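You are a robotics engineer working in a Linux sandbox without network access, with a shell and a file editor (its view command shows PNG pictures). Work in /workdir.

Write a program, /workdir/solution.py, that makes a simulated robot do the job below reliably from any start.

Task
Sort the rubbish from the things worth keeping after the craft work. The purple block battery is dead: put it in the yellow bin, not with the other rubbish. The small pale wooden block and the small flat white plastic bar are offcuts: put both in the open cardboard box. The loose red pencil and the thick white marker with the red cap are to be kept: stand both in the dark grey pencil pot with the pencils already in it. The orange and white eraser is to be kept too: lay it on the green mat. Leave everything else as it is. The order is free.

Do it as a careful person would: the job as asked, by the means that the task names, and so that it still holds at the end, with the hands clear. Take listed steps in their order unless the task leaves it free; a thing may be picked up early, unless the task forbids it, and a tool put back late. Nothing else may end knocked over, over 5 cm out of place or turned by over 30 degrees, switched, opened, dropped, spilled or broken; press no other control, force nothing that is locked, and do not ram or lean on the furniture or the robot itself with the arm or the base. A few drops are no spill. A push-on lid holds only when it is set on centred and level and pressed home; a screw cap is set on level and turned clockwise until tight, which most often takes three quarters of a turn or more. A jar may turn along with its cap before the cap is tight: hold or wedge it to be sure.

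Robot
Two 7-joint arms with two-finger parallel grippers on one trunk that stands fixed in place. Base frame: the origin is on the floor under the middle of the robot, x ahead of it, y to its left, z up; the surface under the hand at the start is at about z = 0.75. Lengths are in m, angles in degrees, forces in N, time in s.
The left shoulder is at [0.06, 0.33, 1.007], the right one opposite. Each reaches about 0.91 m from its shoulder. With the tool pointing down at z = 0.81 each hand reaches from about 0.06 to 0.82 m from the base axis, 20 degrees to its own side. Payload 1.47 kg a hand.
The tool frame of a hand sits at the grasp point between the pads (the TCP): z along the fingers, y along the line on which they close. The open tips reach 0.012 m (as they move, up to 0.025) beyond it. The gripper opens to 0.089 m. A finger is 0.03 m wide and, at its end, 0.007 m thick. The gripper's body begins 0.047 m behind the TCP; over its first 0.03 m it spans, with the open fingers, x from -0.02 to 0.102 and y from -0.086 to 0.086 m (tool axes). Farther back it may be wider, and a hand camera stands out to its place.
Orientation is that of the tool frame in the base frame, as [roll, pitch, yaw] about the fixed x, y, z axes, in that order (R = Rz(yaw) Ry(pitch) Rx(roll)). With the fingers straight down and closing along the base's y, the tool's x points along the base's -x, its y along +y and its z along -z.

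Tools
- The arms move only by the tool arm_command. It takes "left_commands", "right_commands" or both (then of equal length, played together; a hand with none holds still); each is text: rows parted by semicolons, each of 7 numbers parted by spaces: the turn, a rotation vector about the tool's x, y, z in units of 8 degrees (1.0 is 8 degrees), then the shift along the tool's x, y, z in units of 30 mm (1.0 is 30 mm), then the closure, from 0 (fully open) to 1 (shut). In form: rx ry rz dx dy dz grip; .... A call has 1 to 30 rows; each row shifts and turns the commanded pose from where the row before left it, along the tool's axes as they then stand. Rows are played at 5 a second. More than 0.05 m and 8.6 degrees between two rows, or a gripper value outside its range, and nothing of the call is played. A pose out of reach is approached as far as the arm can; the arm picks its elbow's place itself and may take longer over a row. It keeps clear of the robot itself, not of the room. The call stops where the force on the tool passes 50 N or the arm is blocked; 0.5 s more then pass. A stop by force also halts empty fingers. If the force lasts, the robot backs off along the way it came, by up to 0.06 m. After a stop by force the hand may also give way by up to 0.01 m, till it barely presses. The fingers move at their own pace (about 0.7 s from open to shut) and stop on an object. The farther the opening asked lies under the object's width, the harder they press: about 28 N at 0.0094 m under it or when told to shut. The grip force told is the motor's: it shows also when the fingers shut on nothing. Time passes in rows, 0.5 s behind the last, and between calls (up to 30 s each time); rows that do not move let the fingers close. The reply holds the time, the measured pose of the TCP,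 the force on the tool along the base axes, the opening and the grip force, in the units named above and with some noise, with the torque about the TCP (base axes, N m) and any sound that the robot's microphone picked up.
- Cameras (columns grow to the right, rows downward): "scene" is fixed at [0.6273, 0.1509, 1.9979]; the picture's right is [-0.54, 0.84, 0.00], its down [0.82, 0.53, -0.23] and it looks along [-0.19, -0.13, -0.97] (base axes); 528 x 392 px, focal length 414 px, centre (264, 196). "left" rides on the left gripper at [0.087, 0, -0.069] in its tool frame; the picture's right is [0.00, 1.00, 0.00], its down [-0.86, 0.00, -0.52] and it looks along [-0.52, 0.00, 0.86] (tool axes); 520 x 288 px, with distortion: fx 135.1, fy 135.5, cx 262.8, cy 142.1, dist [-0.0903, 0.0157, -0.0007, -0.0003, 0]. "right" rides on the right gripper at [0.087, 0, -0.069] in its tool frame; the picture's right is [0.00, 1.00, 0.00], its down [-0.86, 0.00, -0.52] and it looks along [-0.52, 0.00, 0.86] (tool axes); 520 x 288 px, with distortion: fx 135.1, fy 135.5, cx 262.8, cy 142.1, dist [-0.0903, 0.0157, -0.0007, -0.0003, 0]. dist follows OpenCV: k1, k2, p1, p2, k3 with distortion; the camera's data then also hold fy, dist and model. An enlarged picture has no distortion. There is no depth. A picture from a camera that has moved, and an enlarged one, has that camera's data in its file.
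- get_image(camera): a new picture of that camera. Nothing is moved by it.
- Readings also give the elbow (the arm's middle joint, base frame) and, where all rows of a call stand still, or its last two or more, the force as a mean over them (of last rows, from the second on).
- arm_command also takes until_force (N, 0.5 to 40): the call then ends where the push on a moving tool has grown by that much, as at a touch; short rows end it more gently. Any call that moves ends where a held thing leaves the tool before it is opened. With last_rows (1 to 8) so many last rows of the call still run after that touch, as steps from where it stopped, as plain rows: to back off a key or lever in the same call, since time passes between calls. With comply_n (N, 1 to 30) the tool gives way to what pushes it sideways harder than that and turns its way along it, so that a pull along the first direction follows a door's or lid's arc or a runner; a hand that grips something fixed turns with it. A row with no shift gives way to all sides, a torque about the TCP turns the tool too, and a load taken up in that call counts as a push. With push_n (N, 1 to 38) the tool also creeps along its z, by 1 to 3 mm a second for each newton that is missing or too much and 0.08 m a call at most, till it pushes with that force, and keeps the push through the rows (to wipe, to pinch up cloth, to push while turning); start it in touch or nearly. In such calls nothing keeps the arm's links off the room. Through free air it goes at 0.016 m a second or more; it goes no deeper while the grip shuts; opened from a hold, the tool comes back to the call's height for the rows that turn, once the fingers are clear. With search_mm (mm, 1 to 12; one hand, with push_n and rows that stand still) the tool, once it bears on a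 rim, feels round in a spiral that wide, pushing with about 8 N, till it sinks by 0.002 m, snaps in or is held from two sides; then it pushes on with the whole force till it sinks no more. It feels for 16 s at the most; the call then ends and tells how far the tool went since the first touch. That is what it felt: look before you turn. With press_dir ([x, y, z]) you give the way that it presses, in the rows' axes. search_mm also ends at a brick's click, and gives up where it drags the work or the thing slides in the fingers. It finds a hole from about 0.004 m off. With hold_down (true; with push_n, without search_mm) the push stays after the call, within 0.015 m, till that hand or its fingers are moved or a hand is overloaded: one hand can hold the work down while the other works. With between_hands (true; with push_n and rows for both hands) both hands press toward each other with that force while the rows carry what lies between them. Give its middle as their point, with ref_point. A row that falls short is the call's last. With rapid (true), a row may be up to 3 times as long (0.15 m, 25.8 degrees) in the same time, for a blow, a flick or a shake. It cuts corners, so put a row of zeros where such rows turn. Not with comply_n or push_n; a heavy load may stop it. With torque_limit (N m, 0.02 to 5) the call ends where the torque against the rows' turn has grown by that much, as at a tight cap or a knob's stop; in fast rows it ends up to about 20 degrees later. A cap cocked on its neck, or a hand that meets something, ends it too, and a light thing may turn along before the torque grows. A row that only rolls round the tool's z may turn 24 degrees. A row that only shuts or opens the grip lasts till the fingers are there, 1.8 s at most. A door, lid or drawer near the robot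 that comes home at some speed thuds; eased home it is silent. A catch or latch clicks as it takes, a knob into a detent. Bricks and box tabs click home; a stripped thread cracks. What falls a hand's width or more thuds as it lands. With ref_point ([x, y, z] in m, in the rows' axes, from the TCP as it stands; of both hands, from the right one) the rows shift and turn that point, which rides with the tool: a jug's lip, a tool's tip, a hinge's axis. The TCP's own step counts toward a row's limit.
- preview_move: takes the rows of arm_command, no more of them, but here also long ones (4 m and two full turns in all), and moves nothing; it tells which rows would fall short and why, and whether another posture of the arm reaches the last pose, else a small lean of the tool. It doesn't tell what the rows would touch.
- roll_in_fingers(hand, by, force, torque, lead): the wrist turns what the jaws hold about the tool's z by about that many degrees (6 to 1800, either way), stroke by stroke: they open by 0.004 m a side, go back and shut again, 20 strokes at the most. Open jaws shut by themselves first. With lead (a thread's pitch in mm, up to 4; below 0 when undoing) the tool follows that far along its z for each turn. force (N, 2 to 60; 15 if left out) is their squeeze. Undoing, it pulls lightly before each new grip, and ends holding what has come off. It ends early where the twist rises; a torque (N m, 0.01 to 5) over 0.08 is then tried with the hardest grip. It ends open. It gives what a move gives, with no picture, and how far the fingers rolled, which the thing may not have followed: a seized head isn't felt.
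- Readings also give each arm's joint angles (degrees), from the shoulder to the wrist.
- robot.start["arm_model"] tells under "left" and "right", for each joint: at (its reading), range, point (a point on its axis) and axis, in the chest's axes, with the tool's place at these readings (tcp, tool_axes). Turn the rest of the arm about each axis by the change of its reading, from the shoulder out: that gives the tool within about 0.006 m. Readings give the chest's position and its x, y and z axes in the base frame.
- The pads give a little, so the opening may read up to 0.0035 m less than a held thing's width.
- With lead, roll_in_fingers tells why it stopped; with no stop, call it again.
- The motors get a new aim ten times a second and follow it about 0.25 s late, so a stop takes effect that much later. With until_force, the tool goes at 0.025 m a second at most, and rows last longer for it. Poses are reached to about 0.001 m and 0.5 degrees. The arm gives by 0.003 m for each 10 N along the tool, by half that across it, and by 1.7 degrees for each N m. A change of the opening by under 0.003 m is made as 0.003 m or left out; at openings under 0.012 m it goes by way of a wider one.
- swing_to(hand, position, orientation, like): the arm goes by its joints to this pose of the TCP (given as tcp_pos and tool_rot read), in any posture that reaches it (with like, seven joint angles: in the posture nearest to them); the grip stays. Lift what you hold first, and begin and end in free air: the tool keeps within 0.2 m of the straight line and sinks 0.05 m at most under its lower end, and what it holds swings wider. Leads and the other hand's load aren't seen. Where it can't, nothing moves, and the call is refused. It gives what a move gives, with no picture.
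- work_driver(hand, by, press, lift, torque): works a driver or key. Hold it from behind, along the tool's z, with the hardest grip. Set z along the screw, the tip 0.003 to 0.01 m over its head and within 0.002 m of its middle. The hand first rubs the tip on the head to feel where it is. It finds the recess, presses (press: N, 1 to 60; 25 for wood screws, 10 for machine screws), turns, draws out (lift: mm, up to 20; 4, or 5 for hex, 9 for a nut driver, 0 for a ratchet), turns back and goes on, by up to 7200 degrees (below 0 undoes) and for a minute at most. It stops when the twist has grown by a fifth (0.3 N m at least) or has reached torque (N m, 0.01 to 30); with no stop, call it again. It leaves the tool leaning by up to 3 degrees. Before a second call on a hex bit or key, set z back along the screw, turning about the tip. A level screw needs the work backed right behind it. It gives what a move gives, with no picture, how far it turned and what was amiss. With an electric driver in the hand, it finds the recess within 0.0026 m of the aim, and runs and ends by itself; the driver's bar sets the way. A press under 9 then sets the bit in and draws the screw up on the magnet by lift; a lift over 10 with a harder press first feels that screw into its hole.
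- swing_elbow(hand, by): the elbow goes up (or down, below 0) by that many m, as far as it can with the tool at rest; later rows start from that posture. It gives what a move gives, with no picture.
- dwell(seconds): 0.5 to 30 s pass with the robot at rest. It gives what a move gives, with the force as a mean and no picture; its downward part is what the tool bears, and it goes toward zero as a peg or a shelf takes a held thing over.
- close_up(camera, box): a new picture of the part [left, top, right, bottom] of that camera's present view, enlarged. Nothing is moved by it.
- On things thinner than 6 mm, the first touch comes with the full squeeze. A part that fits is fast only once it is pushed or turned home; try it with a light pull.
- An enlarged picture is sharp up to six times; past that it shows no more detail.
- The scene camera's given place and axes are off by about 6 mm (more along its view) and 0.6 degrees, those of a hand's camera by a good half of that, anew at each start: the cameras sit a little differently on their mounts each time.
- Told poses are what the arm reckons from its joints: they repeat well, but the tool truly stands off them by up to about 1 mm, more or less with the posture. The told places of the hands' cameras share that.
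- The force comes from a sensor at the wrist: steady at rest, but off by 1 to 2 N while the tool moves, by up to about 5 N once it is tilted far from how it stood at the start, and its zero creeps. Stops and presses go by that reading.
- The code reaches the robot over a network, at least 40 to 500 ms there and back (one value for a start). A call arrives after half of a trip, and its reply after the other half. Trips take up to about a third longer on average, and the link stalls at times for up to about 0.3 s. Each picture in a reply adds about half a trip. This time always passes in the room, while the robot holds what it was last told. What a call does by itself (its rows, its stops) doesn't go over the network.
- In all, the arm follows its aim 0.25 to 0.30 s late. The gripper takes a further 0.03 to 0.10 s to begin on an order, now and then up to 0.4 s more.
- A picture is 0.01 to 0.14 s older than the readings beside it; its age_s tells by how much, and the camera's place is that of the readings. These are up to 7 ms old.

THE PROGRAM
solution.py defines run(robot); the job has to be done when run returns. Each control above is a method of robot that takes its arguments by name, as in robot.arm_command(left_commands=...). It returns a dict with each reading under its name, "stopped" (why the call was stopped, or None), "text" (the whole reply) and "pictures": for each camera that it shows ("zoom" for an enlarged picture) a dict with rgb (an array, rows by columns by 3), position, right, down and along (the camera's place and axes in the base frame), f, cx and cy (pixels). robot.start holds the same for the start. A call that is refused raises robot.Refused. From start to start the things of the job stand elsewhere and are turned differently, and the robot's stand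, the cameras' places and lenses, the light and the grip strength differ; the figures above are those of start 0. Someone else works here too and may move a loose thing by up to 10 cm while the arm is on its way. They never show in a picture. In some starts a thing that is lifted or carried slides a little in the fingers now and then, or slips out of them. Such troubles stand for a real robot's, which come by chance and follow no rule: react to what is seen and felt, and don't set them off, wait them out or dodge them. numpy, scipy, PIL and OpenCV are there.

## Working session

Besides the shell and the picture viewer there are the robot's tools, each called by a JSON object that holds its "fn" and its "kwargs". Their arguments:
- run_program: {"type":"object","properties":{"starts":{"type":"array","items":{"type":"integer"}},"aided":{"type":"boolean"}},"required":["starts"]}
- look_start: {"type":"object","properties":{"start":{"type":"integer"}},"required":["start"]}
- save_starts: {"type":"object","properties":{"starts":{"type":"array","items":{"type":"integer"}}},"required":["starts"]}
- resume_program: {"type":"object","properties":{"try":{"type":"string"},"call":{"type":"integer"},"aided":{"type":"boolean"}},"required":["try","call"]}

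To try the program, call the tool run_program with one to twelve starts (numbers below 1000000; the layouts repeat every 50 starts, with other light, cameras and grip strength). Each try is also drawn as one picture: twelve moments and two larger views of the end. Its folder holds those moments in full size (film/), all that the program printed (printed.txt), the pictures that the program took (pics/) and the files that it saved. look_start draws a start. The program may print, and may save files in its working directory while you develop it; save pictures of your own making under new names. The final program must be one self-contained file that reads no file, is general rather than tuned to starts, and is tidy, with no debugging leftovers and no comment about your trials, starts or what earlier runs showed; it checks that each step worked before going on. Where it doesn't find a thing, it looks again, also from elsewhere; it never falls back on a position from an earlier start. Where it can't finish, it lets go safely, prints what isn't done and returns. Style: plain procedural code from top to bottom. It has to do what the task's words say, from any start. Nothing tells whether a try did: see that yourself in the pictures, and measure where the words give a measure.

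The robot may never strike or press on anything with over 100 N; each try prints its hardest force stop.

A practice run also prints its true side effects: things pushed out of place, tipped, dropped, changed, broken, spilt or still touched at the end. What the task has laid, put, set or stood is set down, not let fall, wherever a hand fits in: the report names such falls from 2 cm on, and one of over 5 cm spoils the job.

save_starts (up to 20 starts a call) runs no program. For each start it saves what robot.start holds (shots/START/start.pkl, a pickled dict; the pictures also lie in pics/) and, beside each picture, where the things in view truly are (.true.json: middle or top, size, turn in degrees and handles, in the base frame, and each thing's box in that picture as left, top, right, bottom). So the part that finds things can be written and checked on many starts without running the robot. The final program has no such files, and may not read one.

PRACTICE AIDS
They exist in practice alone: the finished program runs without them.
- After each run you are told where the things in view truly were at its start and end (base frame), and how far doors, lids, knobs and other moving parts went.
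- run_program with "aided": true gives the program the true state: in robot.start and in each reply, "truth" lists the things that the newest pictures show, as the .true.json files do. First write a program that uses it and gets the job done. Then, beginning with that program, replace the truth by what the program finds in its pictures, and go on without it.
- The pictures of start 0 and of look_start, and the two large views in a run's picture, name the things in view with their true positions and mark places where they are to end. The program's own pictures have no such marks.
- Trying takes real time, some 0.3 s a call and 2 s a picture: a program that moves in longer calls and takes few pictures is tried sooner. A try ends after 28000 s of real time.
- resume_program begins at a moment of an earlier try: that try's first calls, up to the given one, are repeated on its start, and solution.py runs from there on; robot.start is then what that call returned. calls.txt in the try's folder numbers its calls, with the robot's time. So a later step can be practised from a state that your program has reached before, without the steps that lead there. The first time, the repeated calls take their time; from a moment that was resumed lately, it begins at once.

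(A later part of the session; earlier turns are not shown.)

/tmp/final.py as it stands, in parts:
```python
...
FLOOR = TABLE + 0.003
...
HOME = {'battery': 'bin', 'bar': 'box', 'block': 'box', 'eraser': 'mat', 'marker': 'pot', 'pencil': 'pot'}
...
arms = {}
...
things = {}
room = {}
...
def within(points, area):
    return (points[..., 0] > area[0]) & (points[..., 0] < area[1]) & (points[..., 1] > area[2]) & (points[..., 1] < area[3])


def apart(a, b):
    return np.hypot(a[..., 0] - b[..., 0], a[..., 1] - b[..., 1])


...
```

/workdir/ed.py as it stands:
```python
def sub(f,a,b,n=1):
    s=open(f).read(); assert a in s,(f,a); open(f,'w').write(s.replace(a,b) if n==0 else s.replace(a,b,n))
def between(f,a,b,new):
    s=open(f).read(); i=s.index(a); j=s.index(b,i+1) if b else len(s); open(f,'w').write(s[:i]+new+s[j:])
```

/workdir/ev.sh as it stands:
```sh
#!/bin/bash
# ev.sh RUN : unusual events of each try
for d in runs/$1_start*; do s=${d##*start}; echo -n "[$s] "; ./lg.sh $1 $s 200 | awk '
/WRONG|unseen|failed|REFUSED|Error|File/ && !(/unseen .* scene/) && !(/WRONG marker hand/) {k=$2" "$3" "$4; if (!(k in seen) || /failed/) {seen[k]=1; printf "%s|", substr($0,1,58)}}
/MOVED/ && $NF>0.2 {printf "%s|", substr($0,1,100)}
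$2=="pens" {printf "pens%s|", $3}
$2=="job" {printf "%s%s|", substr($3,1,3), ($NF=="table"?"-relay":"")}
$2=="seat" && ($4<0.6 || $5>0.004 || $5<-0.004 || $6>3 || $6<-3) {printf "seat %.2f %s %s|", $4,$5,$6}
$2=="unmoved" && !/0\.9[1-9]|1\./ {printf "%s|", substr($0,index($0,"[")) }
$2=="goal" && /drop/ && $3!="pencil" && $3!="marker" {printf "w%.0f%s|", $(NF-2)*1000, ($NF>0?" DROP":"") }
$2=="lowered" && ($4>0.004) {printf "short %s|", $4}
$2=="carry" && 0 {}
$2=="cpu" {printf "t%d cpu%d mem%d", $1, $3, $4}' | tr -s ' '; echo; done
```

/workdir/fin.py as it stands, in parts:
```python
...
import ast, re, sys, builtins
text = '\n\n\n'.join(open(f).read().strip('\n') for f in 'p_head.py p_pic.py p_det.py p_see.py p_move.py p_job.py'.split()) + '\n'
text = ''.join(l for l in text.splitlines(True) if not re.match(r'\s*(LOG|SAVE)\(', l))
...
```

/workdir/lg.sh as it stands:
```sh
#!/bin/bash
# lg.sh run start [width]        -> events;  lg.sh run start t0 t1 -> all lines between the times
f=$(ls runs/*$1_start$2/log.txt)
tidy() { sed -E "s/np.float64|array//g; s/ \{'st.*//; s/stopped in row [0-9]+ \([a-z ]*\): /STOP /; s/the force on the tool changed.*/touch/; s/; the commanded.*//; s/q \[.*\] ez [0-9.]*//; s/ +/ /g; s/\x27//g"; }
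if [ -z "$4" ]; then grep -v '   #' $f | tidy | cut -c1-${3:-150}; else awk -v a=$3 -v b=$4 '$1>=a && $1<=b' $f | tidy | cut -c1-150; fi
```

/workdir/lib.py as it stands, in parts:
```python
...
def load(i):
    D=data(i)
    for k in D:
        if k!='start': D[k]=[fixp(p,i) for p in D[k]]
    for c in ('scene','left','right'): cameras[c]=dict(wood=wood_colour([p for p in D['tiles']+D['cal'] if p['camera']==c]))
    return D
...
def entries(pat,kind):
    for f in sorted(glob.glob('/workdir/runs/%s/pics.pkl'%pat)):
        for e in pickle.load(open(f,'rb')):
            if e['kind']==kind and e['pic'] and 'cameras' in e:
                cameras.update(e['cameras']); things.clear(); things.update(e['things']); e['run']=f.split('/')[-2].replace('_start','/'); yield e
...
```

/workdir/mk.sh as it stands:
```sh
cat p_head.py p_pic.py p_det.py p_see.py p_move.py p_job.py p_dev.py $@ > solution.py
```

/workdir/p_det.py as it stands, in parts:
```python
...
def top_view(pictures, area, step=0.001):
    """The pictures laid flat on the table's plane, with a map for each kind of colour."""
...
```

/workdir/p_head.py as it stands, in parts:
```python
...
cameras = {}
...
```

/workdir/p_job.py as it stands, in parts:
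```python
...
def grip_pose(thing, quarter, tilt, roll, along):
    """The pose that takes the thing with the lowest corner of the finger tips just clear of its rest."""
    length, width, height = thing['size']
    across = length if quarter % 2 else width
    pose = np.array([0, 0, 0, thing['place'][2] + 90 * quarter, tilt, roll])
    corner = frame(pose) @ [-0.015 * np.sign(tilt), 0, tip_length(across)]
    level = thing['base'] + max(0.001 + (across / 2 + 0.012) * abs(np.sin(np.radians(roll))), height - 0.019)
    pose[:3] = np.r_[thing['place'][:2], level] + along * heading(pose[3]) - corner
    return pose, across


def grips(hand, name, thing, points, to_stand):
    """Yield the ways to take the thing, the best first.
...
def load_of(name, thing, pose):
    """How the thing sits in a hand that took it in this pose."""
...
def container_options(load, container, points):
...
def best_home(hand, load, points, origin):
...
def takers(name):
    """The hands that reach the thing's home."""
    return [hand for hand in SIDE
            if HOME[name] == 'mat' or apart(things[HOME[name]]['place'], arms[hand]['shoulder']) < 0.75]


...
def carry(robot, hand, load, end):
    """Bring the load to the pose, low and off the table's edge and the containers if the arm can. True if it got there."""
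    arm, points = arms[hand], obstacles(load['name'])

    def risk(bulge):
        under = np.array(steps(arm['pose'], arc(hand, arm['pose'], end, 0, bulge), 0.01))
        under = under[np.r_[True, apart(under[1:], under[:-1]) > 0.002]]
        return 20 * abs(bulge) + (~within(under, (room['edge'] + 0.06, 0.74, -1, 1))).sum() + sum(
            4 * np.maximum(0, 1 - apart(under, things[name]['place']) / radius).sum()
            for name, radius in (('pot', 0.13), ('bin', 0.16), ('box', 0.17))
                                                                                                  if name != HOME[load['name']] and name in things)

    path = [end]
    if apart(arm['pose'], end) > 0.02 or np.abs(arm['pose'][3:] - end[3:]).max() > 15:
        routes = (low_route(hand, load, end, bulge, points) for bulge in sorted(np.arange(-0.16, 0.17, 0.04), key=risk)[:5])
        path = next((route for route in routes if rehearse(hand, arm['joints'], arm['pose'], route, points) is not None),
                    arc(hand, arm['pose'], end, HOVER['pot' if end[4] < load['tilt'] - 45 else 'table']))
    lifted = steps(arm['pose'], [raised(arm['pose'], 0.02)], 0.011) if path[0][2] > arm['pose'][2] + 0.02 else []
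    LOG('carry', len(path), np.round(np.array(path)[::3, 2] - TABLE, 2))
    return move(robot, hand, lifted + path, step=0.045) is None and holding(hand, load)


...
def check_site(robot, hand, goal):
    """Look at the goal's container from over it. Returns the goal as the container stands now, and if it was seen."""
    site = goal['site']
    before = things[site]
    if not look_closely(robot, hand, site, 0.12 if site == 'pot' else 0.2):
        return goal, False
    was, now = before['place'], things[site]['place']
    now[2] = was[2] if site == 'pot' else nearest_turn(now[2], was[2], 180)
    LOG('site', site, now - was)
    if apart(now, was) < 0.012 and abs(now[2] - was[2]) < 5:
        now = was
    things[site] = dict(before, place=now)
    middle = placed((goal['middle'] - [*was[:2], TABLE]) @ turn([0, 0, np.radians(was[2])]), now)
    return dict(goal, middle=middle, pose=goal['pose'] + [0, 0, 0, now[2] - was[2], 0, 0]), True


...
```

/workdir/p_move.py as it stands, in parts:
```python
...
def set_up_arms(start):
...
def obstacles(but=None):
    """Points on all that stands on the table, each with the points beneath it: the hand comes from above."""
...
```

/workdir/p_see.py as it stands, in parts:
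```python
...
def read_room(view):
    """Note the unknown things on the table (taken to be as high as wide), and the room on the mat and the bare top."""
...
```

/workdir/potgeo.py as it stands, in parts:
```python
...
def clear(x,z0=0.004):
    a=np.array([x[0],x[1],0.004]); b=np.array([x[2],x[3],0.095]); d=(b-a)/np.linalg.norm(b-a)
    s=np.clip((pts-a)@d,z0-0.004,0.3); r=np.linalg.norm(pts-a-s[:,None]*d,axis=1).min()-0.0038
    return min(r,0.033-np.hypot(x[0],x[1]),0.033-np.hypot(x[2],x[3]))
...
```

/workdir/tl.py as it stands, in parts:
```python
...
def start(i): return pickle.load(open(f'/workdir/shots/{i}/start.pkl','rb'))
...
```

```bash
cd /workdir && python - <<'E'
from ed import sub
sub('p_job.py', """    length, width, height = thing['size']
    if to_stand:""", """    length, _, height = thing['size']
    if to_stand:""")
E
python fin.py /tmp/final.py; awk 'length>125 {print FNR": "$0}' /tmp/final.py; grep -n -A4 "orange=filtered" p_det.py; python t_all.py 2>&1 | tail -3; sed -n 1,40p t_all.py
```

```text
unused in top_view {'values'}
1562 lines, longest 147
1389:                                                                                                   if name != HOME[load['name']] and name in things)
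1448:     origin = dict(pose=arms[hand]['pose'], middle=np.r_[things[name]['place'][:2], FLOOR + load['size'][2] / 2], site='table')
40:                orange=filtered(ramp(red + glare, -0.15, -0.08) * ramp(blue, 0.23, 0.15)
41-                                * ramp(light + red + glare - np.minimum(blue, 0), 0.12, 0.28)
42-                                * ramp(red - 0.25 * np.minimum(blue, 0), 0.75, 0.6), cv2.MORPH_CLOSE, 0.006),
43-                purple=purple, purplish=filtered(ramp(blur(purple, 0.001 / step), 0.1, 0.4), cv2.MORPH_DILATE, 0.05),
44-                bare=np.maximum(brown * ramp(light, 0.33, 0.25) * ramp(light, -0.7, -0.5), green),
# t_all.py names [-v] : true / best false ratings over every saved view
from lib import *
import os
from multiprocessing import Pool
names=[a for a in sys.argv[1:] if a in N]; pat=([a for a in sys.argv[1:] if a[0]=='0']+['*'])[0]
def judge(V,n,t,area,tag,res,moved):
    p=np.r_[t['centre'][:2],t['yaw']]
    room['origins']={n:p} if moved else {}
    f=locate(V,n,area); tol=0.013 if n in CONTAINERS else 0.0085
    per=1e-6 if n=='pot' else 360 if n in PEN_HOLD else 180
    lying=n=='battery' and t['centre'][2]<0.772
    ok=lambda g: apart(g['place'],p)<tol and (lying or abs(nearest_turn(g['place'][2]-p[2],0,per))<20)
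    good=[g for g in f if ok(g)]; near=[g for g in f if not ok(g) and apart(g['place'],p)<0.03]; far=[g for g in f if apart(g['place'],p)>=0.03 and not (g['place'][0]<room['edge'])]
    k=[k for k,l in enumerate(LOOKS.get(n,[])) if good and l[0]==good[0]['size']]
    res.append(dict(n=n,tag=tag,site=container_at(p) if n in HOME else None,true=good[0]['rating'] if good else 0,near=near[0]['rating'] if near else 0,far=far[0]['rating'] if far else 0,farp=far[0]['place'] if far else None,
        err=apart(good[0]['place'],p) if good else 0,ye=abs(nearest_turn(good[0]['place'][2]-p[2],0,per)) if good and not lying else 0,lying=lying,terms=terms_at(V,n,good[0]['place'] if good else p,k[0] if k else 0) if n in LOOKS else ''))
def job(src):
    res=[]
    if isinstance(src,int):
        D=load(src); T=truth(src); room['edge']=T['pencil pot']['centre'][0]-0.27; things.clear()
        V=top_view(D['tiles']+D['s used battery bin']+D['s open cardboard box']+D['whole'],(0.1,0.9,-0.85,0.9))
        for n in names:
            judge(V,n,T[N[n]],{'box':(0.25,0.57,0.15,0.7),'pot':(0.35,0.72,-0.1,0.3)}.get(n,(0.18,0.78,-0.6,0.55)),'S d%d'%src,res,False)
            for pic in D.get(N[n],[]) if n in HOME else []:
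                t=T[N[n]]; p=np.r_[t['centre'][:2],0]; r=LOOKS[n][0][0][0]/2+0.045
                judge(hand_view(pic,p,LOOKS[n][0][0][2],r),n,t,around(p,r/2),'H d%d'%src,res,False)
        return res
    last={}; first=None
    for e in pickle.load(open(src,'rb')):
        if not e['pic'] or 'cameras' not in e or 'pencil pot' not in e['T']: continue
        first=first or e['T']
        cameras.update(e['cameras']); things.clear(); things.update(e['things']); room['edge']=first['pencil pot']['centre'][0]-0.27
        tag=src.split('/')[-2].replace('_start','/')+'@%d'%e['t']; V=None
        for n in names:
            t=e['T'].get(N[n])
            if not t or (n in HOME and t['centre'][2]>0.785): continue
            p=np.r_[t['centre'][:2],0]; key=(n,e['kind']); moved=N[n] in first and apart(p,np.array(first[N[n]]['centre']))>0.01
            if e['kind']=='survey':
                if (key in last and apart(last[key],p)<0.005) or (n in HOME and container_at(p)): continue
                last[key]=p; V=V or top_view(e['pic'],(0.1,0.9,-0.85,0.9))
```

```bash
cd /workdir && python - <<'E'
from ed import sub, between
between('p_job.py', "        return 20 * abs(bulge)", "\n    path = [end]", """        over_others = sum(np.maximum(0, 1 - apart(under, things[name]['place']) / radius).sum()
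                          for name, radius in (('pot', 0.13), ('bin', 0.16), ('box', 0.17))
                          if name != HOME[load['name']] and name in things)
        return 20 * abs(bulge) + (~within(under, (room['edge'] + 0.06, 0.74, -1, 1))).sum() + 4 * over_others
""")
sub('p_job.py', """    site = goal['site']
    origin = dict(pose=arms[hand]['pose'], middle=np.r_[things[name]['place'][:2], FLOOR + load['size'][2] / 2], site='table')
""", """    site, middle = goal['site'], np.r_[things[name]['place'][:2], FLOOR + load['size'][2] / 2]
    origin = dict(pose=arms[hand]['pose'], middle=middle, site='table')
""")
E
grep -n -A22 "^def carry" p_job.py; python fin.py /tmp/final.py; sh mk.sh; python -c "import solution"
```

```text
338:def carry(robot, hand, load, end):
339-    """Bring the load to the pose, low and off the table's edge and the containers if the arm can. True if it got there."""
340-    arm, points = arms[hand], obstacles(load['name'])
341-
342-    def risk(bulge):
343-        under = np.array(steps(arm['pose'], arc(hand, arm['pose'], end, 0, bulge), 0.01))
344-        under = under[np.r_[True, apart(under[1:], under[:-1]) > 0.002]]
345-        over_others = sum(np.maximum(0, 1 - apart(under, things[name]['place']) / radius).sum()
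346-                          for name, radius in (('pot', 0.13), ('bin', 0.16), ('box', 0.17))
347-                          if name != HOME[load['name']] and name in things)
348-        return 20 * abs(bulge) + (~within(under, (room['edge'] + 0.06, 0.74, -1, 1))).sum() + 4 * over_others
349-
350-    path = [end]
351-    if apart(arm['pose'], end) > 0.02 or np.abs(arm['pose'][3:] - end[3:]).max() > 15:
352-        routes = (low_route(hand, load, end, bulge, points) for bulge in sorted(np.arange(-0.16, 0.17, 0.04), key=risk)[:5])
353-        path = next((route for route in routes if rehearse(hand, arm['joints'], arm['pose'], route, points) is not None),
354-                    arc(hand, arm['pose'], end, HOVER['pot' if end[4] < load['tilt'] - 45 else 'table']))
355-    lifted = steps(arm['pose'], [raised(arm['pose'], 0.02)], 0.011) if path[0][2] > arm['pose'][2] + 0.02 else []
356-    LOG('carry', len(path), np.round(np.array(path)[::3, 2] - TABLE, 2))
357-    return move(robot, hand, lifted + path, step=0.045) is None and holding(hand, load)
358-
359-
360-def let_go(robot, hand, load):
unused in top_view {'values'}
1562 lines, longest 125
```

{"fn": "run_program", "kwargs": {"starts": [58,61,63,66,68,72], "aided": true}}

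```text
start 58: the program ran to its end; ended at 651 s after 283 calls; force stops 0; side effects: none; picture: runs/024_start58/film.png
truly, at the start (base frame, m): block battery middle [0.396, 0.123, 0.774], turned -163.0 degrees; used battery bin middle [0.365, -0.429, 0.812], turned -179.0 degrees; beech block middle [0.49, -0.003, 0.754], turned -171.0 degrees; open cardboard box middle [0.381, 0.4, 0.82], turned 157.0 degrees; acrylic bar middle [0.65, 0.25, 0.755], turned -90.0 degrees; eraser middle [0.345, 0.065, 0.756], turned 22.0 degrees; craft mat middle [0.816, 0.05, 0.751], turned -90.0 degrees; blunt pencil middle [0.368, -0.014, 0.753], turned 30.0 degrees; pencil pot middle [0.53, 0.1, 0.797], turned -90.0 degrees; marker pen middle [0.383, -0.164, 0.759], turned 0.0 degrees; pencil middle [0.518, 0.117, 0.831], turned 153.0 degrees; pencil middle [0.526, 0.082, 0.828], turned -76.0 degrees; pencil middle [0.517, 0.097, 0.82], turned -132.0 degrees; pencil middle [0.535, 0.115, 0.825], turned 107.0 degrees; pencil middle [0.545, 0.088, 0.83], turned -13.0 degrees; pencil middle [0.55, 0.102, 0.83], turned 38.0 degrees
truly, at the end (base frame, m): block battery middle [0.385, -0.43, 0.778], turned 90.0 degrees; used battery bin middle [0.365, -0.429, 0.812], turned -179.0 degrees; beech block middle [0.398, 0.433, 0.76], turned -113.0 degrees; open cardboard box middle [0.381, 0.4, 0.82], turned 157.0 degrees; acrylic bar middle [0.368, 0.361, 0.758], turned 67.0 degrees; eraser middle [0.658, 0.279, 0.759], turned 0.0 degrees; craft mat middle [0.816, 0.05, 0.751], turned -90.0 degrees; blunt pencil middle [0.509, 0.111, 0.823], turned -115.0 degrees; pencil pot middle [0.532, 0.101, 0.797], turned -94.0 degrees; marker pen middle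 [0.549, 0.112, 0.821], turned 82.0 degrees
truly, parts that move: shavings drawer slides from 0 (shut) to 48 (open) mm: -0 at the start, -0 to -0 on the way, -0 at the end; glue gun trigger slides from 0 (shut) to 10 (open) mm: -0 at the start, -0 to -0 on the way, -0 at the end; tester button slides from 0 (shut) to 2 (open) mm: -0 at the start, -0 to -0 on the way, -0 at the end

start 61: the program ran to its end; ended at 469 s after 255 calls; force stops 0; side effects: none; picture: runs/024_start61/film.png
truly, at the start (base frame, m): block battery middle [0.445, -0.215, 0.774], turned -166.0 degrees; used battery bin middle [0.312, -0.46, 0.812], turned -13.0 degrees; beech block middle [0.246, 0.159, 0.754], turned 169.0 degrees; open cardboard box middle [0.322, 0.511, 0.82], turned 141.0 degrees; acrylic bar middle [0.6, 0.3, 0.755], turned -90.0 degrees; eraser middle [0.405, -0.021, 0.756], turned 9.0 degrees; craft mat middle [0.766, 0.1, 0.751], turned -90.0 degrees; blunt pencil middle [0.374, 0.048, 0.753], turned -27.0 degrees; pencil pot middle [0.48, 0.15, 0.797], turned -90.0 degrees; marker pen middle [0.373, -0.094, 0.759], turned 172.0 degrees; pencil middle [0.468, 0.167, 0.831], turned 153.0 degrees; pencil middle [0.485, 0.165, 0.825], turned 107.0 degrees; pencil middle [0.5, 0.152, 0.83], turned 38.0 degrees; pencil middle [0.467, 0.147, 0.82], turned -132.0 degrees; pencil middle [0.476, 0.132, 0.828], turned -76.0 degrees; pencil middle [0.495, 0.138, 0.83], turned -13.0 degrees
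truly, at the end (base frame, m): block battery middle [0.334, -0.467, 0.778], turned 167.0 degrees; used battery bin middle [0.312, -0.46, 0.812], turned -13.0 degrees; beech block middle [0.346, 0.535, 0.76], turned 51.0 degrees; open cardboard box middle [0.322, 0.511, 0.82], turned 141.0 degrees; acrylic bar middle [0.295, 0.474, 0.758], turned 51.0 degrees; eraser middle [0.61, 0.33, 0.759], turned 0.0 degrees; craft mat middle [0.766, 0.1, 0.751], turned -90.0 degrees; blunt pencil middle [0.481, 0.149, 0.823], turned -57.0 degrees; pencil pot middle [0.48, 0.15, 0.797], turned -90.0 degrees; marker pen middle [0.458, 0.159, 0.822], turned -123.0 degrees
truly, parts that move: shavings drawer slides from 0 (shut) to 48 (open) mm: -0 at the start, -0 to -0 on the way, -0 at the end; tester button slides from 0 (shut) to 2 (open) mm: -0 at the start, -0 to -0 on the way, -0 at the end; glue gun trigger slides from 0 (shut) to 10 (open) mm: -0 at the start, -0 to -0 on the way, -0 at the end

start 63: the program ran to its end; ended at 594 s after 283 calls; force stops 0; side effects: none; picture: runs/024_start63/film.png
truly, at the start (base frame, m): block battery middle [0.339, -0.096, 0.774], turned 46.0 degrees; used battery bin middle [0.306, -0.368, 0.812], turned -82.0 degrees; beech block middle [0.385, 0.17, 0.754], turned 55.0 degrees; open cardboard box middle [0.308, 0.463, 0.82], turned -165.0 degrees; acrylic bar middle [0.6, 0.25, 0.755], turned -90.0 degrees; eraser middle [0.263, -0.064, 0.756], turned -87.0 degrees; craft mat middle [0.766, 0.05, 0.751], turned -90.0 degrees; blunt pencil middle [0.341, 0.076, 0.753], turned -135.0 degrees; pencil pot middle [0.48, 0.1, 0.797], turned -90.0 degrees; marker pen middle [0.469, -0.067,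 0.759], turned -113.0 degrees; pencil middle [0.468, 0.117, 0.831], turned 153.0 degrees; pencil middle [0.476, 0.082, 0.828], turned -76.0 degrees; pencil middle [0.485, 0.115, 0.825], turned 107.0 degrees; pencil middle [0.467, 0.097, 0.82], turned -132.0 degrees; pencil middle [0.5, 0.102, 0.83], turned 38.0 degrees; pencil middle [0.495, 0.088, 0.83], turned -13.0 degrees
truly, at the end (base frame, m): block battery middle [0.309, -0.387, 0.778], turned -82.0 degrees; used battery bin middle [0.306, -0.368, 0.812], turned -82.0 degrees; beech block middle [0.323, 0.42, 0.76], turned 105.0 degrees; open cardboard box middle [0.308, 0.463, 0.82], turned -165.0 degrees; acrylic bar middle [0.302, 0.499, 0.758], turned -75.0 degrees; eraser middle [0.61, 0.279, 0.759], turned -45.0 degrees; craft mat middle [0.766, 0.05, 0.751], turned -90.0 degrees; blunt pencil middle [0.46, 0.11, 0.823], turned -89.0 degrees; pencil pot middle [0.481, 0.1, 0.797], turned -89.0 degrees; marker pen middle [0.497, 0.116, 0.824], turned -67.0 degrees
truly, parts that move: shavings drawer slides from 0 (shut) to 48 (open) mm: -0 at the start, -0 to -0 on the way, -0 at the end; glue gun trigger slides from 0 (shut) to 10 (open) mm: -0 at the start, -0 to -0 on the way, -0 at the end; tester button slides from 0 (shut) to 2 (open) mm: -0 at the start, -0 to -0 on the way, -0 at the end

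start 66: the program ran to its end; ended at 1010 s after 498 calls; force stops 0; side effects: none; picture: runs/024_start66/film.png
truly, at the start (base frame, m): block battery middle [0.391, 0.068, 0.774], turned -107.0 degrees; used battery bin middle [0.367, -0.441, 0.812], turned -55.0 degrees; beech block middle [0.425, -0.112, 0.754], turned -156.0 degrees; open cardboard box middle [0.364, 0.536, 0.82], turned -74.0 degrees; acrylic bar middle [0.65, 0.25, 0.755], turned -90.0 degrees; eraser middle [0.316, -0.125, 0.756], turned 147.0 degrees; craft mat middle [0.816, 0.05, 0.751], turned -90.0 degrees; blunt pencil middle [0.313, 0.13, 0.753], turned 47.0 degrees; pencil pot middle [0.53, 0.1, 0.797], turned -90.0 degrees; marker pen middle [0.498, -0.027, 0.759], turned 23.0 degrees; pencil middle [0.518, 0.117, 0.831], turned 153.0 degrees; pencil middle [0.526, 0.082, 0.828], turned -76.0 degrees; pencil middle [0.517, 0.097, 0.82], turned -132.0 degrees; pencil middle [0.535, 0.115, 0.825], turned 107.0 degrees; pencil middle [0.545, 0.088, 0.83], turned -13.0 degrees; pencil middle [0.55, 0.102, 0.83], turned 38.0 degrees
truly, at the end (base frame, m): block battery middle [0.378, -0.453, 0.778], turned 125.0 degrees; used battery bin middle [0.367, -0.441, 0.812], turned -55.0 degrees; beech block middle [0.329, 0.527, 0.765], turned -165.0 degrees; open cardboard box middle [0.364, 0.536, 0.82], turned -74.0 degrees; acrylic bar middle [0.329, 0.527, 0.758], turned 15.0 degrees; eraser middle [0.649, 0.249, 0.759], turned 135.0 degrees; craft mat middle [0.816, 0.05, 0.751], turned -90.0 degrees; blunt pencil middle [0.504, 0.108, 0.823], turned -175.0 degrees; pencil pot middle [0.53, 0.1, 0.797], turned -90.0 degrees; marker pen middle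 [0.547, 0.115, 0.822], turned 117.0 degrees
truly, parts that move: shavings drawer slides from 0 (shut) to 48 (open) mm: -0 at the start, -0 to -0 on the way, -0 at the end; glue gun trigger slides from 0 (shut) to 10 (open) mm: -0 at the start, -0 to -0 on the way, -0 at the end

start 68: the program ran to its end; ended at 638 s after 279 calls; force stops 0; side effects: none; picture: runs/024_start68/film.png
truly, at the start (base frame, m): block battery middle [0.37, -0.063, 0.774], turned 5.0 degrees; used battery bin middle [0.366, -0.296, 0.812], turned -45.0 degrees; beech block middle [0.47, 0.067, 0.754], turned 125.0 degrees; open cardboard box middle [0.37, 0.477, 0.82], turned -80.0 degrees; acrylic bar middle [0.65, 0.3, 0.755], turned -90.0 degrees; eraser middle [0.298, -0.054, 0.756], turned 43.0 degrees; craft mat middle [0.816, 0.1, 0.751], turned -90.0 degrees; blunt pencil middle [0.43, 0.248, 0.753], turned -33.0 degrees; pencil pot middle [0.53, 0.15, 0.797], turned -90.0 degrees; marker pen middle [0.502, -0.044, 0.759], turned 59.0 degrees; pencil middle [0.518, 0.167, 0.831], turned 153.0 degrees; pencil middle [0.517, 0.147, 0.82], turned -132.0 degrees; pencil middle [0.526, 0.132, 0.828], turned -76.0 degrees; pencil middle [0.535, 0.165, 0.825], turned 107.0 degrees; pencil middle [0.545, 0.138, 0.83], turned -13.0 degrees; pencil middle [0.55, 0.152, 0.83], turned 38.0 degrees
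truly, at the end (base frame, m): block battery middle [0.382, -0.313, 0.778], turned -45.0 degrees; used battery bin middle [0.366, -0.296, 0.813], turned -45.0 degrees; beech block middle [0.409, 0.498, 0.76], turned 40.0 degrees; open cardboard box middle [0.37, 0.478, 0.82], turned -80.0 degrees; acrylic bar middle [0.333, 0.474, 0.758], turned 10.0 degrees; eraser middle [0.661, 0.24, 0.759], turned 90.0 degrees; craft mat middle [0.816, 0.1, 0.751], turned -90.0 degrees; blunt pencil middle [0.506, 0.161, 0.823], turned -16.0 degrees; pencil pot middle [0.531, 0.15, 0.797], turned -92.0 degrees; marker pen middle [0.548, 0.165, 0.822], turned 129.0 degrees
truly, parts that move: shavings drawer slides from 0 (shut) to 48 (open) mm: -0 at the start, -0 to -0 on the way, -0 at the end; glue gun trigger slides from 0 (shut) to 10 (open) mm: -0 at the start, -0 to -0 on the way, -0 at the end

start 72: the program ran to its end; ended at 638 s after 300 calls; force stops 0; side effects: none; picture: runs/024_start72/film.png
truly, at the start (base frame, m): block battery middle [0.271, -0.046, 0.774], turned -13.0 degrees; used battery bin middle [0.349, -0.348, 0.812], turned -89.0 degrees; beech block middle [0.433, -0.003, 0.754], turned 36.0 degrees; open cardboard box middle [0.375, 0.356, 0.82], turned -106.0 degrees; acrylic bar middle [0.65, 0.2, 0.755], turned -90.0 degrees; eraser middle [0.495, -0.123, 0.756], turned 85.0 degrees; craft mat middle [0.816, 0.0, 0.751], turned -90.0 degrees; blunt pencil middle [0.321, 0.133, 0.753], turned -88.0 degrees; pencil pot middle [0.53, 0.05, 0.797], turned -90.0 degrees; marker pen middle [0.379, -0.144, 0.759], turned -79.0 degrees; brass wool tin middle [0.57, -0.325, 0.766], turned -90.0 degrees; pencil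 middle [0.518, 0.067, 0.831], turned 153.0 degrees; pencil middle [0.526, 0.032, 0.828], turned -76.0 degrees; pencil middle [0.545, 0.038, 0.83], turned -13.0 degrees; pencil middle [0.535, 0.065, 0.825], turned 107.0 degrees; pencil middle [0.517, 0.047, 0.82], turned -132.0 degrees
truly, at the end (base frame, m): block battery middle [0.349, -0.329, 0.778], turned 1.0 degrees; used battery bin middle [0.349, -0.348, 0.813], turned -89.0 degrees; beech block middle [0.417, 0.346, 0.76], turned -31.0 degrees; open cardboard box middle [0.375, 0.356, 0.82], turned -106.0 degrees; acrylic bar middle [0.341, 0.368, 0.758], turned -16.0 degrees; eraser middle [0.66, -0.039, 0.759], turned 90.0 degrees; craft mat middle [0.816, 0.0, 0.751], turned -90.0 degrees; blunt pencil middle [0.531, 0.026, 0.823], turned 38.0 degrees; pencil pot middle [0.528, 0.052, 0.797], turned -95.0 degrees; marker pen middle [0.51, 0.063, 0.821], turned 79.0 degrees
truly, parts that move: shavings drawer slides from 0 (shut) to 48 (open) mm: -0 at the start, -0 to -0 on the way, -0 at the end; glue gun trigger slides from 0 (shut) to 10 (open) mm: -0 at the start, -0 to -0 on the way, -0 at the end; tester button slides from 0 (shut) to 2 (open) mm: -0 at the start, -0 to -0 on the way, -0 at the end
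```

```bash
cd /workdir && ./ev.sh 024 | cut -c1-420; ./lg.sh 024 66 130 | sed -n 1,75p
```

```text
[58] pens6|bat|w30|bar|[0. 0.84 0.8 ]|w27|blo|w25|era|mar-relay|mar|pens7|pen-relay|pen|pens7|t640 cpu157 mem303
[61] pens6|bat|w30|bar|w27|blo|w21|era|mar|pens7|pen|pens7|t463 cpu139 mem307
[63] pens6|bat|w30|bar|[0. 0.82 0.8 ]|w26|blo|[0. 0.84 0.79]|w27|era|mar-relay|mar|pens7|pen| 532.9 WRONG pencil hand 0.80 [ 2.8 1.4 -0.7]|seat 0.28 0 0|pens8|t590 cpu155 mem308
[66] pens6|bat|w30|bar|w27|blo-relay|blo-relay|blo-relay|blo-relay|blo-relay|blo-relay|blo-relay|blo-relay|era| 674.7 take failed eraser [ 0.0002 -0.0001 -0.0003 -0.0005|era|mar-relay|mar|pens7|pen| 898.7 WRONG pencil hand 0.80 [-2.6 -1.6 -0. ]|pens7|blo|w27|short 0.0073|1003.8 WRONG block hand 1.00 [-5.7 -1.7 -0.2]|1008.9 WRONG block scene 1.00 [-6.3 -1.6 -0.4]|t1008 cpu355 mem360
[68] pens6|bat|w30|bar|w27|short 0.0048|blo|w13|era|mar-relay|mar|pens7|pen-relay|pen|pens7|t629 cpu173 mem303
[72] pens6| 127.9 unseen battery hand|bat|w29|bar|w27| 268.7 WRONG bar hand 1.00 [-3.6 1. -1. ]|blo|w21|era|mar-relay|mar|pens7|pen|pens7| 627.0 WRONG block scene 0.62 [-9. 6.4 -2.6]|t627 cpu155 mem310
 60.7 cal [202, 163, 206, 226, 248, 131, 168, 134] 0.0001
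 97.4 pens 6 [4, 4, 4, 4, 4, 4] [-0.8 0.5]
 97.4 job battery right [ 0.3907 0.0679 0.8056 -105.6691 0. 0. ] (2, 0, 0) 0.04 bin
 128.8 grip battery dz -0.0001 width 0.0176
 128.8 unmoved bin [0. 0.72 0.85 0.93 0.98]
 128.8 goal battery [ 0.378 -0.4546 0.8085 -234.8176 0.2 0. ] worth 0.0297 drop 0.0000
 128.8 carry 23 [0.1 0.11 0.1 0.09 0.14 0.21 0.2 0.12]
 137.9 lowered battery 0.0013 0.0176
 142.6 DONE battery
 146.7 job bar left [ 0.6472 0.2333 0.7796 89.3698 0. 0. ] (0, 0, 0) 0.038 box
 181.8 grip bar dz -0.0002 width 0.016
 181.8 unmoved box [0. 0.97 0.97 1. 0.88]
 181.8 goal bar [ 0.3417 0.5308 0.7794 195. -0.1 0. ] worth 0.0270 drop 0.0000
 181.8 carry 20 [0.06 0.07 0.14 0.19 0.19 0.17 0.1 ]
 190.3 lowered bar 0.003 0.016
 195.1 DONE bar
 198.7 job block right [ 0.4374 -0.1058 0.7766 -156.6988 0. 0. ] (2, 0, 0) 0.04 table
 244.7 grip block dz -0.0005 width 0.0179
 244.7 goal block [ 0.3648 -0.02 0.7761 -180. 0.2 0. ] worth 0.0156
 244.7 carry 5 [0.07 0.06]
 249.9 lowered block -0.0004 0.0179
 262.4 job block right [ 0.3639 -0.0203 0.7766 -180.6888 0. 0. ] (2, 0, 0) 0.04 table
 308.4 grip block dz -0.0007 width 0.0179
 308.4 goal block [ 0.3655 -0.02 0.7759 -180. 0. 0. ] worth 0.0156
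 308.4 carry 1 [0.07]
 312.8 lowered block -0.0002 0.0179
 323.3 job block right [ 0.3644 -0.0206 0.7766 -181.1418 0. 0. ] (0, 0, 0) 0.04 table
 370.2 grip block dz -0.0004 width 0.0179
 370.2 goal block [ 0.365 -0.02 0.7762 -180. 0.3 0. ] worth 0.0156
 370.2 carry 1 [0.07]
 374.5 lowered block -0.0003 0.0179
 386.2 job block right [ 0.3655 -0.0202 0.7766 -180.8615 0. 0. ] (0, 0, 0) 0.04 table
 419.1 grip block dz -0.0005 width 0.0179
 419.1 goal block [ 0.3655 -0.02 0.7761 -180. 0.1 0. ] worth 0.0156
 419.1 carry 1 [0.07]
 423.3 lowered block -0.0003 0.0179
 433.9 job block right [ 0.3656 -0.0202 0.7766 -180.547 0. 0. ] (2, 0, 0) 0.04 table
 468.4 grip block dz -0.0006 width 0.0179
 468.4 goal block [ 0.3648 -0.02 0.776 -180. 0. 0. ] worth 0.0156
 468.4 carry 1 [0.07]
 472.8 lowered block -0.0002 0.0179
 486.0 job block right [ 0.3644 -0.0207 0.7766 -181.2444 0. 0. ] (0, 0, 0) 0.04 table
 520.5 grip block dz -0.0007 width 0.0179
 520.5 goal block [ 0.3651 -0.02 0.7759 -180. 0.2 0. ] worth 0.0156
 520.5 carry 1 [0.07]
 524.9 lowered block -0.0001 0.0179
 536.7 job block right [ 0.365 -0.0198 0.7766 -181.2135 0. 0. ] (0, 0, 0) 0.04 table
 569.4 grip block dz -0.0004 width 0.0179
 569.4 goal block [ 0.3647 -0.02 0.7762 -180. 0.2 0. ] worth 0.0156
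 569.4 carry 1 [0.07]
 573.6 lowered block -0.0004 0.0179
 585.5 job block right [ 0.3645 -0.0205 0.7766 -180.5628 0. 0. ] (2, 0, 0) 0.04 table
 621.2 grip block dz -0.0007 width 0.0179
 621.2 goal block [ 0.3651 -0.02 0.7759 -180. -0.2 0. ] worth 0.0156
 621.2 carry 1 [0.07]
 625.6 lowered block -0.0002 0.0179
 637.2 job eraser left [ 0.3153 -0.1251 0.7765 143.9964 0. 0. ] (0, 0, 0) 0.044 mat
 669.4 MOVED eraser [0.316, -0.125, 0.756] 147.0 -> [0.343, -0.193, 0.756] 143.0 0 hand 0.08
 673.5 grip eraser dz -0.0003 width 0.0
 674.7 take failed eraser [ 0.0002 -0.0001 -0.0003 -0.0005 0.1 0.1 ]
 687.2 job eraser left [ 0.342 -0.1931 0.7765 139.9463 0. 0. ] (0, 0, 0) 0.044 mat
 724.4 grip eraser dz -0.0003 width 0.0221
 724.4 goal eraser [ 0.6494 0.2506 0.7792 135. -0.1 0. ] worth -0.0173
 724.4 carry 19 [0.06 0.06 0.09 0.09 0.1 0.08 0.07]
 732.6 lowered eraser -0.0001 0.0221
 737.5 DONE eraser
 743.0 job marker right [ 0.495 -0.0265 0.7766 -158.2792 0. 0. ] (2, 0, 0) 0.04 table
 761.1 WRONG marker hand 0.78 [-3.4 0.3 -1.1]
 769.8 grip marker dz -0.001 width 0.0166
 769.8 goal marker [ 0.4299 -0.1296 0.7756 -75. 0. 0. ] worth 0.0154
 769.8 carry 16 [0.07 0.12 0.12 0.1 0.06 0.07]
 777.5 lowered marker 0.0003 0.0166
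 788.9 job marker left [ 0.4105 -0.06 0.778 104.2031 55. 0. ] (0, 55, 0) 0.04 pot
 828.4 WRONG marker hand 0.78 [-1.7 -4.2 -1.1]
 837.1 grip marker dz 0.0004 width 0.0205
```

{"fn": "save_starts", "kwargs": {"starts": [66]}}

```text
shots/66: start.pkl, pics/000_scene.true.json, pics/000_right.true.json, pics/000_left.true.json
```

```bash
cd /workdir && cat lib.py | head -40; ls shots | tr '\n' ' '; cat t_r.py | head -30
```

```text
import pickle, json, time, sys, glob
exec(''.join(open('/workdir/p_%s.py'%p).read() for p in ('head','pic','det','move')))
from tl import truth, start, data, mont, IDS
np.set_printoptions(precision=3,suppress=True,linewidth=200)
def LOG(*a): pass
N={'bar':'acrylic bar','block':'beech block','eraser':'eraser','marker':'marker pen','pencil':'blunt pencil','battery':'block battery','box':'open cardboard box','bin':'used battery bin','pot':'pencil pot'}
CAL=pickle.load(open('/workdir/cal.pkl','rb'))
def fixp(p,i):
    c=p.get('camera') or p['cam']; return mounted(dict(p,camera=c),CAL[i][6*['scene','left','right'].index(c):][:6])
def load(i):
    D=data(i)
    for k in D:
        if k!='start': D[k]=[fixp(p,i) for p in D[k]]
    for c in ('scene','left','right'): cameras[c]=dict(wood=wood_colour([p for p in D['tiles']+D['cal'] if p['camera']==c]))
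    return D
def rep(n,f,t):
    per={'bar':180,'block':180,'box':180,'bin':180,'battery':180,'pot':1e-9}.get(n,360)
    if not f: return 'none'.ljust(30)
    if n=='box': t=dict(t,centre=placed([-0.002,0.003,0],[*t['centre'][:2],t['yaw']]))
    p=f[0]['place']; e=(p[:2]-t['centre'][:2])*1e3; other=max([0]+[g['rating'] for g in f if np.hypot(*(g['place'][:2]-t['centre'][:2]))>0.03])
    return '%.2f/%.2f %4.1f %4.1f %4.0f%s'%(f[0]['rating'],other,*e,(p[2]-t['yaw']+per/2)%per-per/2,'!!' if np.hypot(*e)>6 else '  ')
exec(open('/workdir/p_see.py').read())
room.update(origins={},decoys=[],edge=0)
def entries(pat,kind):
    for f in sorted(glob.glob('/workdir/runs/%s/pics.pkl'%pat)):
        for e in pickle.load(open(f,'rb')):
            if e['kind']==kind and e['pic'] and 'cameras' in e:
                cameras.update(e['cameras']); things.clear(); things.update(e['things']); e['run']=f.split('/')[-2].replace('_start','/'); yield e
def tplace(e,n):
    t=e['T'][N[n]]; return np.r_[t['centre'][:2],t['yaw']]
def terms_at(V,n,place,k=0):
    return ' '.join('%s%.2f'%(t[0][:3],rate(V,[t],place[None])[0]) for t in LOOKS[n][k][1])
0 1 10 11 12 13 14 15 16 17 18 19 2 20 21 22 23 24 25 26 27 28 29 3 30 31 32 33 34 35 36 37 38 39 4 5 6 66 7 8 9 exec(open('p_head.py').read()+open('p_move.py').read())
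from tl import *
np.set_printoptions(precision=3,suppress=True,linewidth=200)
set_up_arms(start(0))
for j in range(130,182,6):
    q=arms['left']['joints'].copy(); q[3]=j; P=forward('left',q)[2]; print(j,round(np.linalg.norm(P[5]-P[1]),3),end='; ')
print()
pts=np.array([[0,0,.9]])
h='right'
q0=rehearse(h,arms[h]['joints'],arms[h]['pose'],arc(h,arms[h]['pose'],rest_pose(h),1.0),pts); print(q0)
import time;t=time.time()
for tilt,z in ((0,.775),(45,.78),(-45,.89)):
  for xy in ((.3,-.3),(.3,0),(.5,-.2),(.53,.1),(.4,.2),(.58,.15)):
    s=''
    for yaw in range(60,-331,-10):
        p=np.array([*xy,z,yaw,tilt]); q=rehearse(h,q0,rest_pose(h),arc(h,rest_pose(h),p,1.0),pts)
        s+='.' if q is None else '%d'%min(9,(q[6]+180)//36)
    print(tilt,xy,s)
print(time.time()-t)
```

```bash
cd /workdir && cat > t_j.py <<'E'
from lib import *
exec(open('p_job.py').read())
def SAVE(*a,**k): pass
def state(run, s, t):
    es=[e for e in entries('%s_start%d'%(run,s),'survey')]
    e=min(es,key=lambda e:abs(e['t']-t))
    nxt=[x for x in pickle.load(open('runs/%s_start%d/pics.pkl'%(run,s),'rb')) if x['t']>e['t']][0]
    cameras.update(e['cameras']); things.clear(); things.update(nxt['things'])
    set_up_arms(pickle.load(open('shots/%d/start.pkl'%s,'rb')))
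    room.update(jams=[],misses=[],daring=0,edge=e['T']['pencil pot']['centre'][0]-0.27,pictures=e['pic']); room['first pictures']=e['pic']
    read_room(top_view(e['pic'],(0.14,0.82,-0.62,0.58)))
    return e
if __name__=='__main__':
    e=state('024',66,255)
    print({k:(v['place'],v.get('site')) for k,v in things.items()})
    name='block'; thing=things[name]; points=obstacles(name)
    for hand in takers(name):
        for k,grip in enumerate(grips(hand,name,thing,points,False)):
            if k>5: break
            load=load_of(name,thing,grip['pose']); o=container_options(load,'box',points)
            print(hand,grip['pose'],grip['way'],len(o),[(x['pose'][3].round(),x['drop'],round(x['worth'],3)) for x in o][:8], best_home(hand,load,points,grip) is not None)
E
python t_j.py
```

```text
{'box': (array([  0.366,   0.537, 105.   ]), None), 'bin': (array([  0.366,  -0.438, 125.182]), None), 'pot': (array([0.529, 0.101, 0.   ]), None), 'battery': (array([  0.377,  -0.453, 124.58 ]), 'bin'), 'bar': (array([ 0.325,  0.526, 14.014]), 'box'), 'block': (array([ 0.349, -0.02 , -0.689]), 'table'), 'eraser': (array([  0.315,  -0.125, 143.937]), 'table'), 'marker': (array([ 0.495, -0.026, 21.751]), 'table'), 'pencil': (array([ 0.311,  0.129, 47.035]), 'table')}
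left [  0.364  -0.02    0.777 179.311   0.      0.   ] (2, 0, 0, np.float64(-0.015)) 5 [(np.float64(345.0), np.float64(0.0), np.float64(0.022)), (np.float64(360.0), np.float64(0.0), np.float64(0.025)), (np.float64(375.0), np.float64(0.0), np.float64(0.027)), (np.float64(390.0), np.float64(0.0), np.float64(0.025)), (np.float64(405.0), np.float64(0.0), np.float64(0.022))] False
left [ 0.334 -0.02   0.777 -0.689  0.     0.   ] (0, 0, 0, np.float64(-0.015)) 5 [(np.float64(345.0), np.float64(0.0), np.float64(0.022)), (np.float64(360.0), np.float64(0.0), np.float64(0.025)), (np.float64(375.0), np.float64(0.0), np.float64(0.027)), (np.float64(390.0), np.float64(0.0), np.float64(0.025)), (np.float64(405.0), np.float64(0.0), np.float64(0.022))] False
left [  0.38   -0.02    0.78  179.311  15.      0.   ] (2, 15, 0, np.float64(-0.023)) 1 [(np.float64(375.0), np.float64(0.0), np.float64(0.016))] False
left [  0.348  -0.02    0.78  179.311 -15.      0.   ] (2, -15, 0, np.float64(-0.006999999999999999)) 5 [(np.float64(345.0), np.float64(0.0), np.float64(0.019)), (np.float64(360.0), np.float64(0.0), np.float64(0.023)), (np.float64(375.0), np.float64(0.0), np.float64(0.028)), (np.float64(390.0), np.float64(0.0), np.float64(0.023)), (np.float64(405.0), np.float64(0.0), np.float64(0.019))] False
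left [  0.364  -0.017   0.779 179.311   0.     -7.   ] (2, 0, -7, np.float64(-0.015)) 5 [(np.float64(345.0), np.float64(0.0), np.float64(0.022)), (np.float64(360.0), np.float64(0.0), np.float64(0.025)), (np.float64(375.0), np.float64(0.0), np.float64(0.027)), (np.float64(390.0), np.float64(0.0), np.float64(0.025)), (np.float64(405.0), np.float64(0.0), np.float64(0.022))] False
left [  0.364  -0.023   0.779 179.311   0.      7.   ] (2, 0, 7, np.float64(-0.015)) 5 [(np.float64(345.0), np.float64(0.0), np.float64(0.022)), (np.float64(360.0), np.float64(0.0), np.float64(0.025)), (np.float64(375.0), np.float64(0.0), np.float64(0.027)), (np.float64(390.0), np.float64(0.0), np.float64(0.025)), (np.float64(405.0), np.float64(0.0), np.float64(0.022))] True
```

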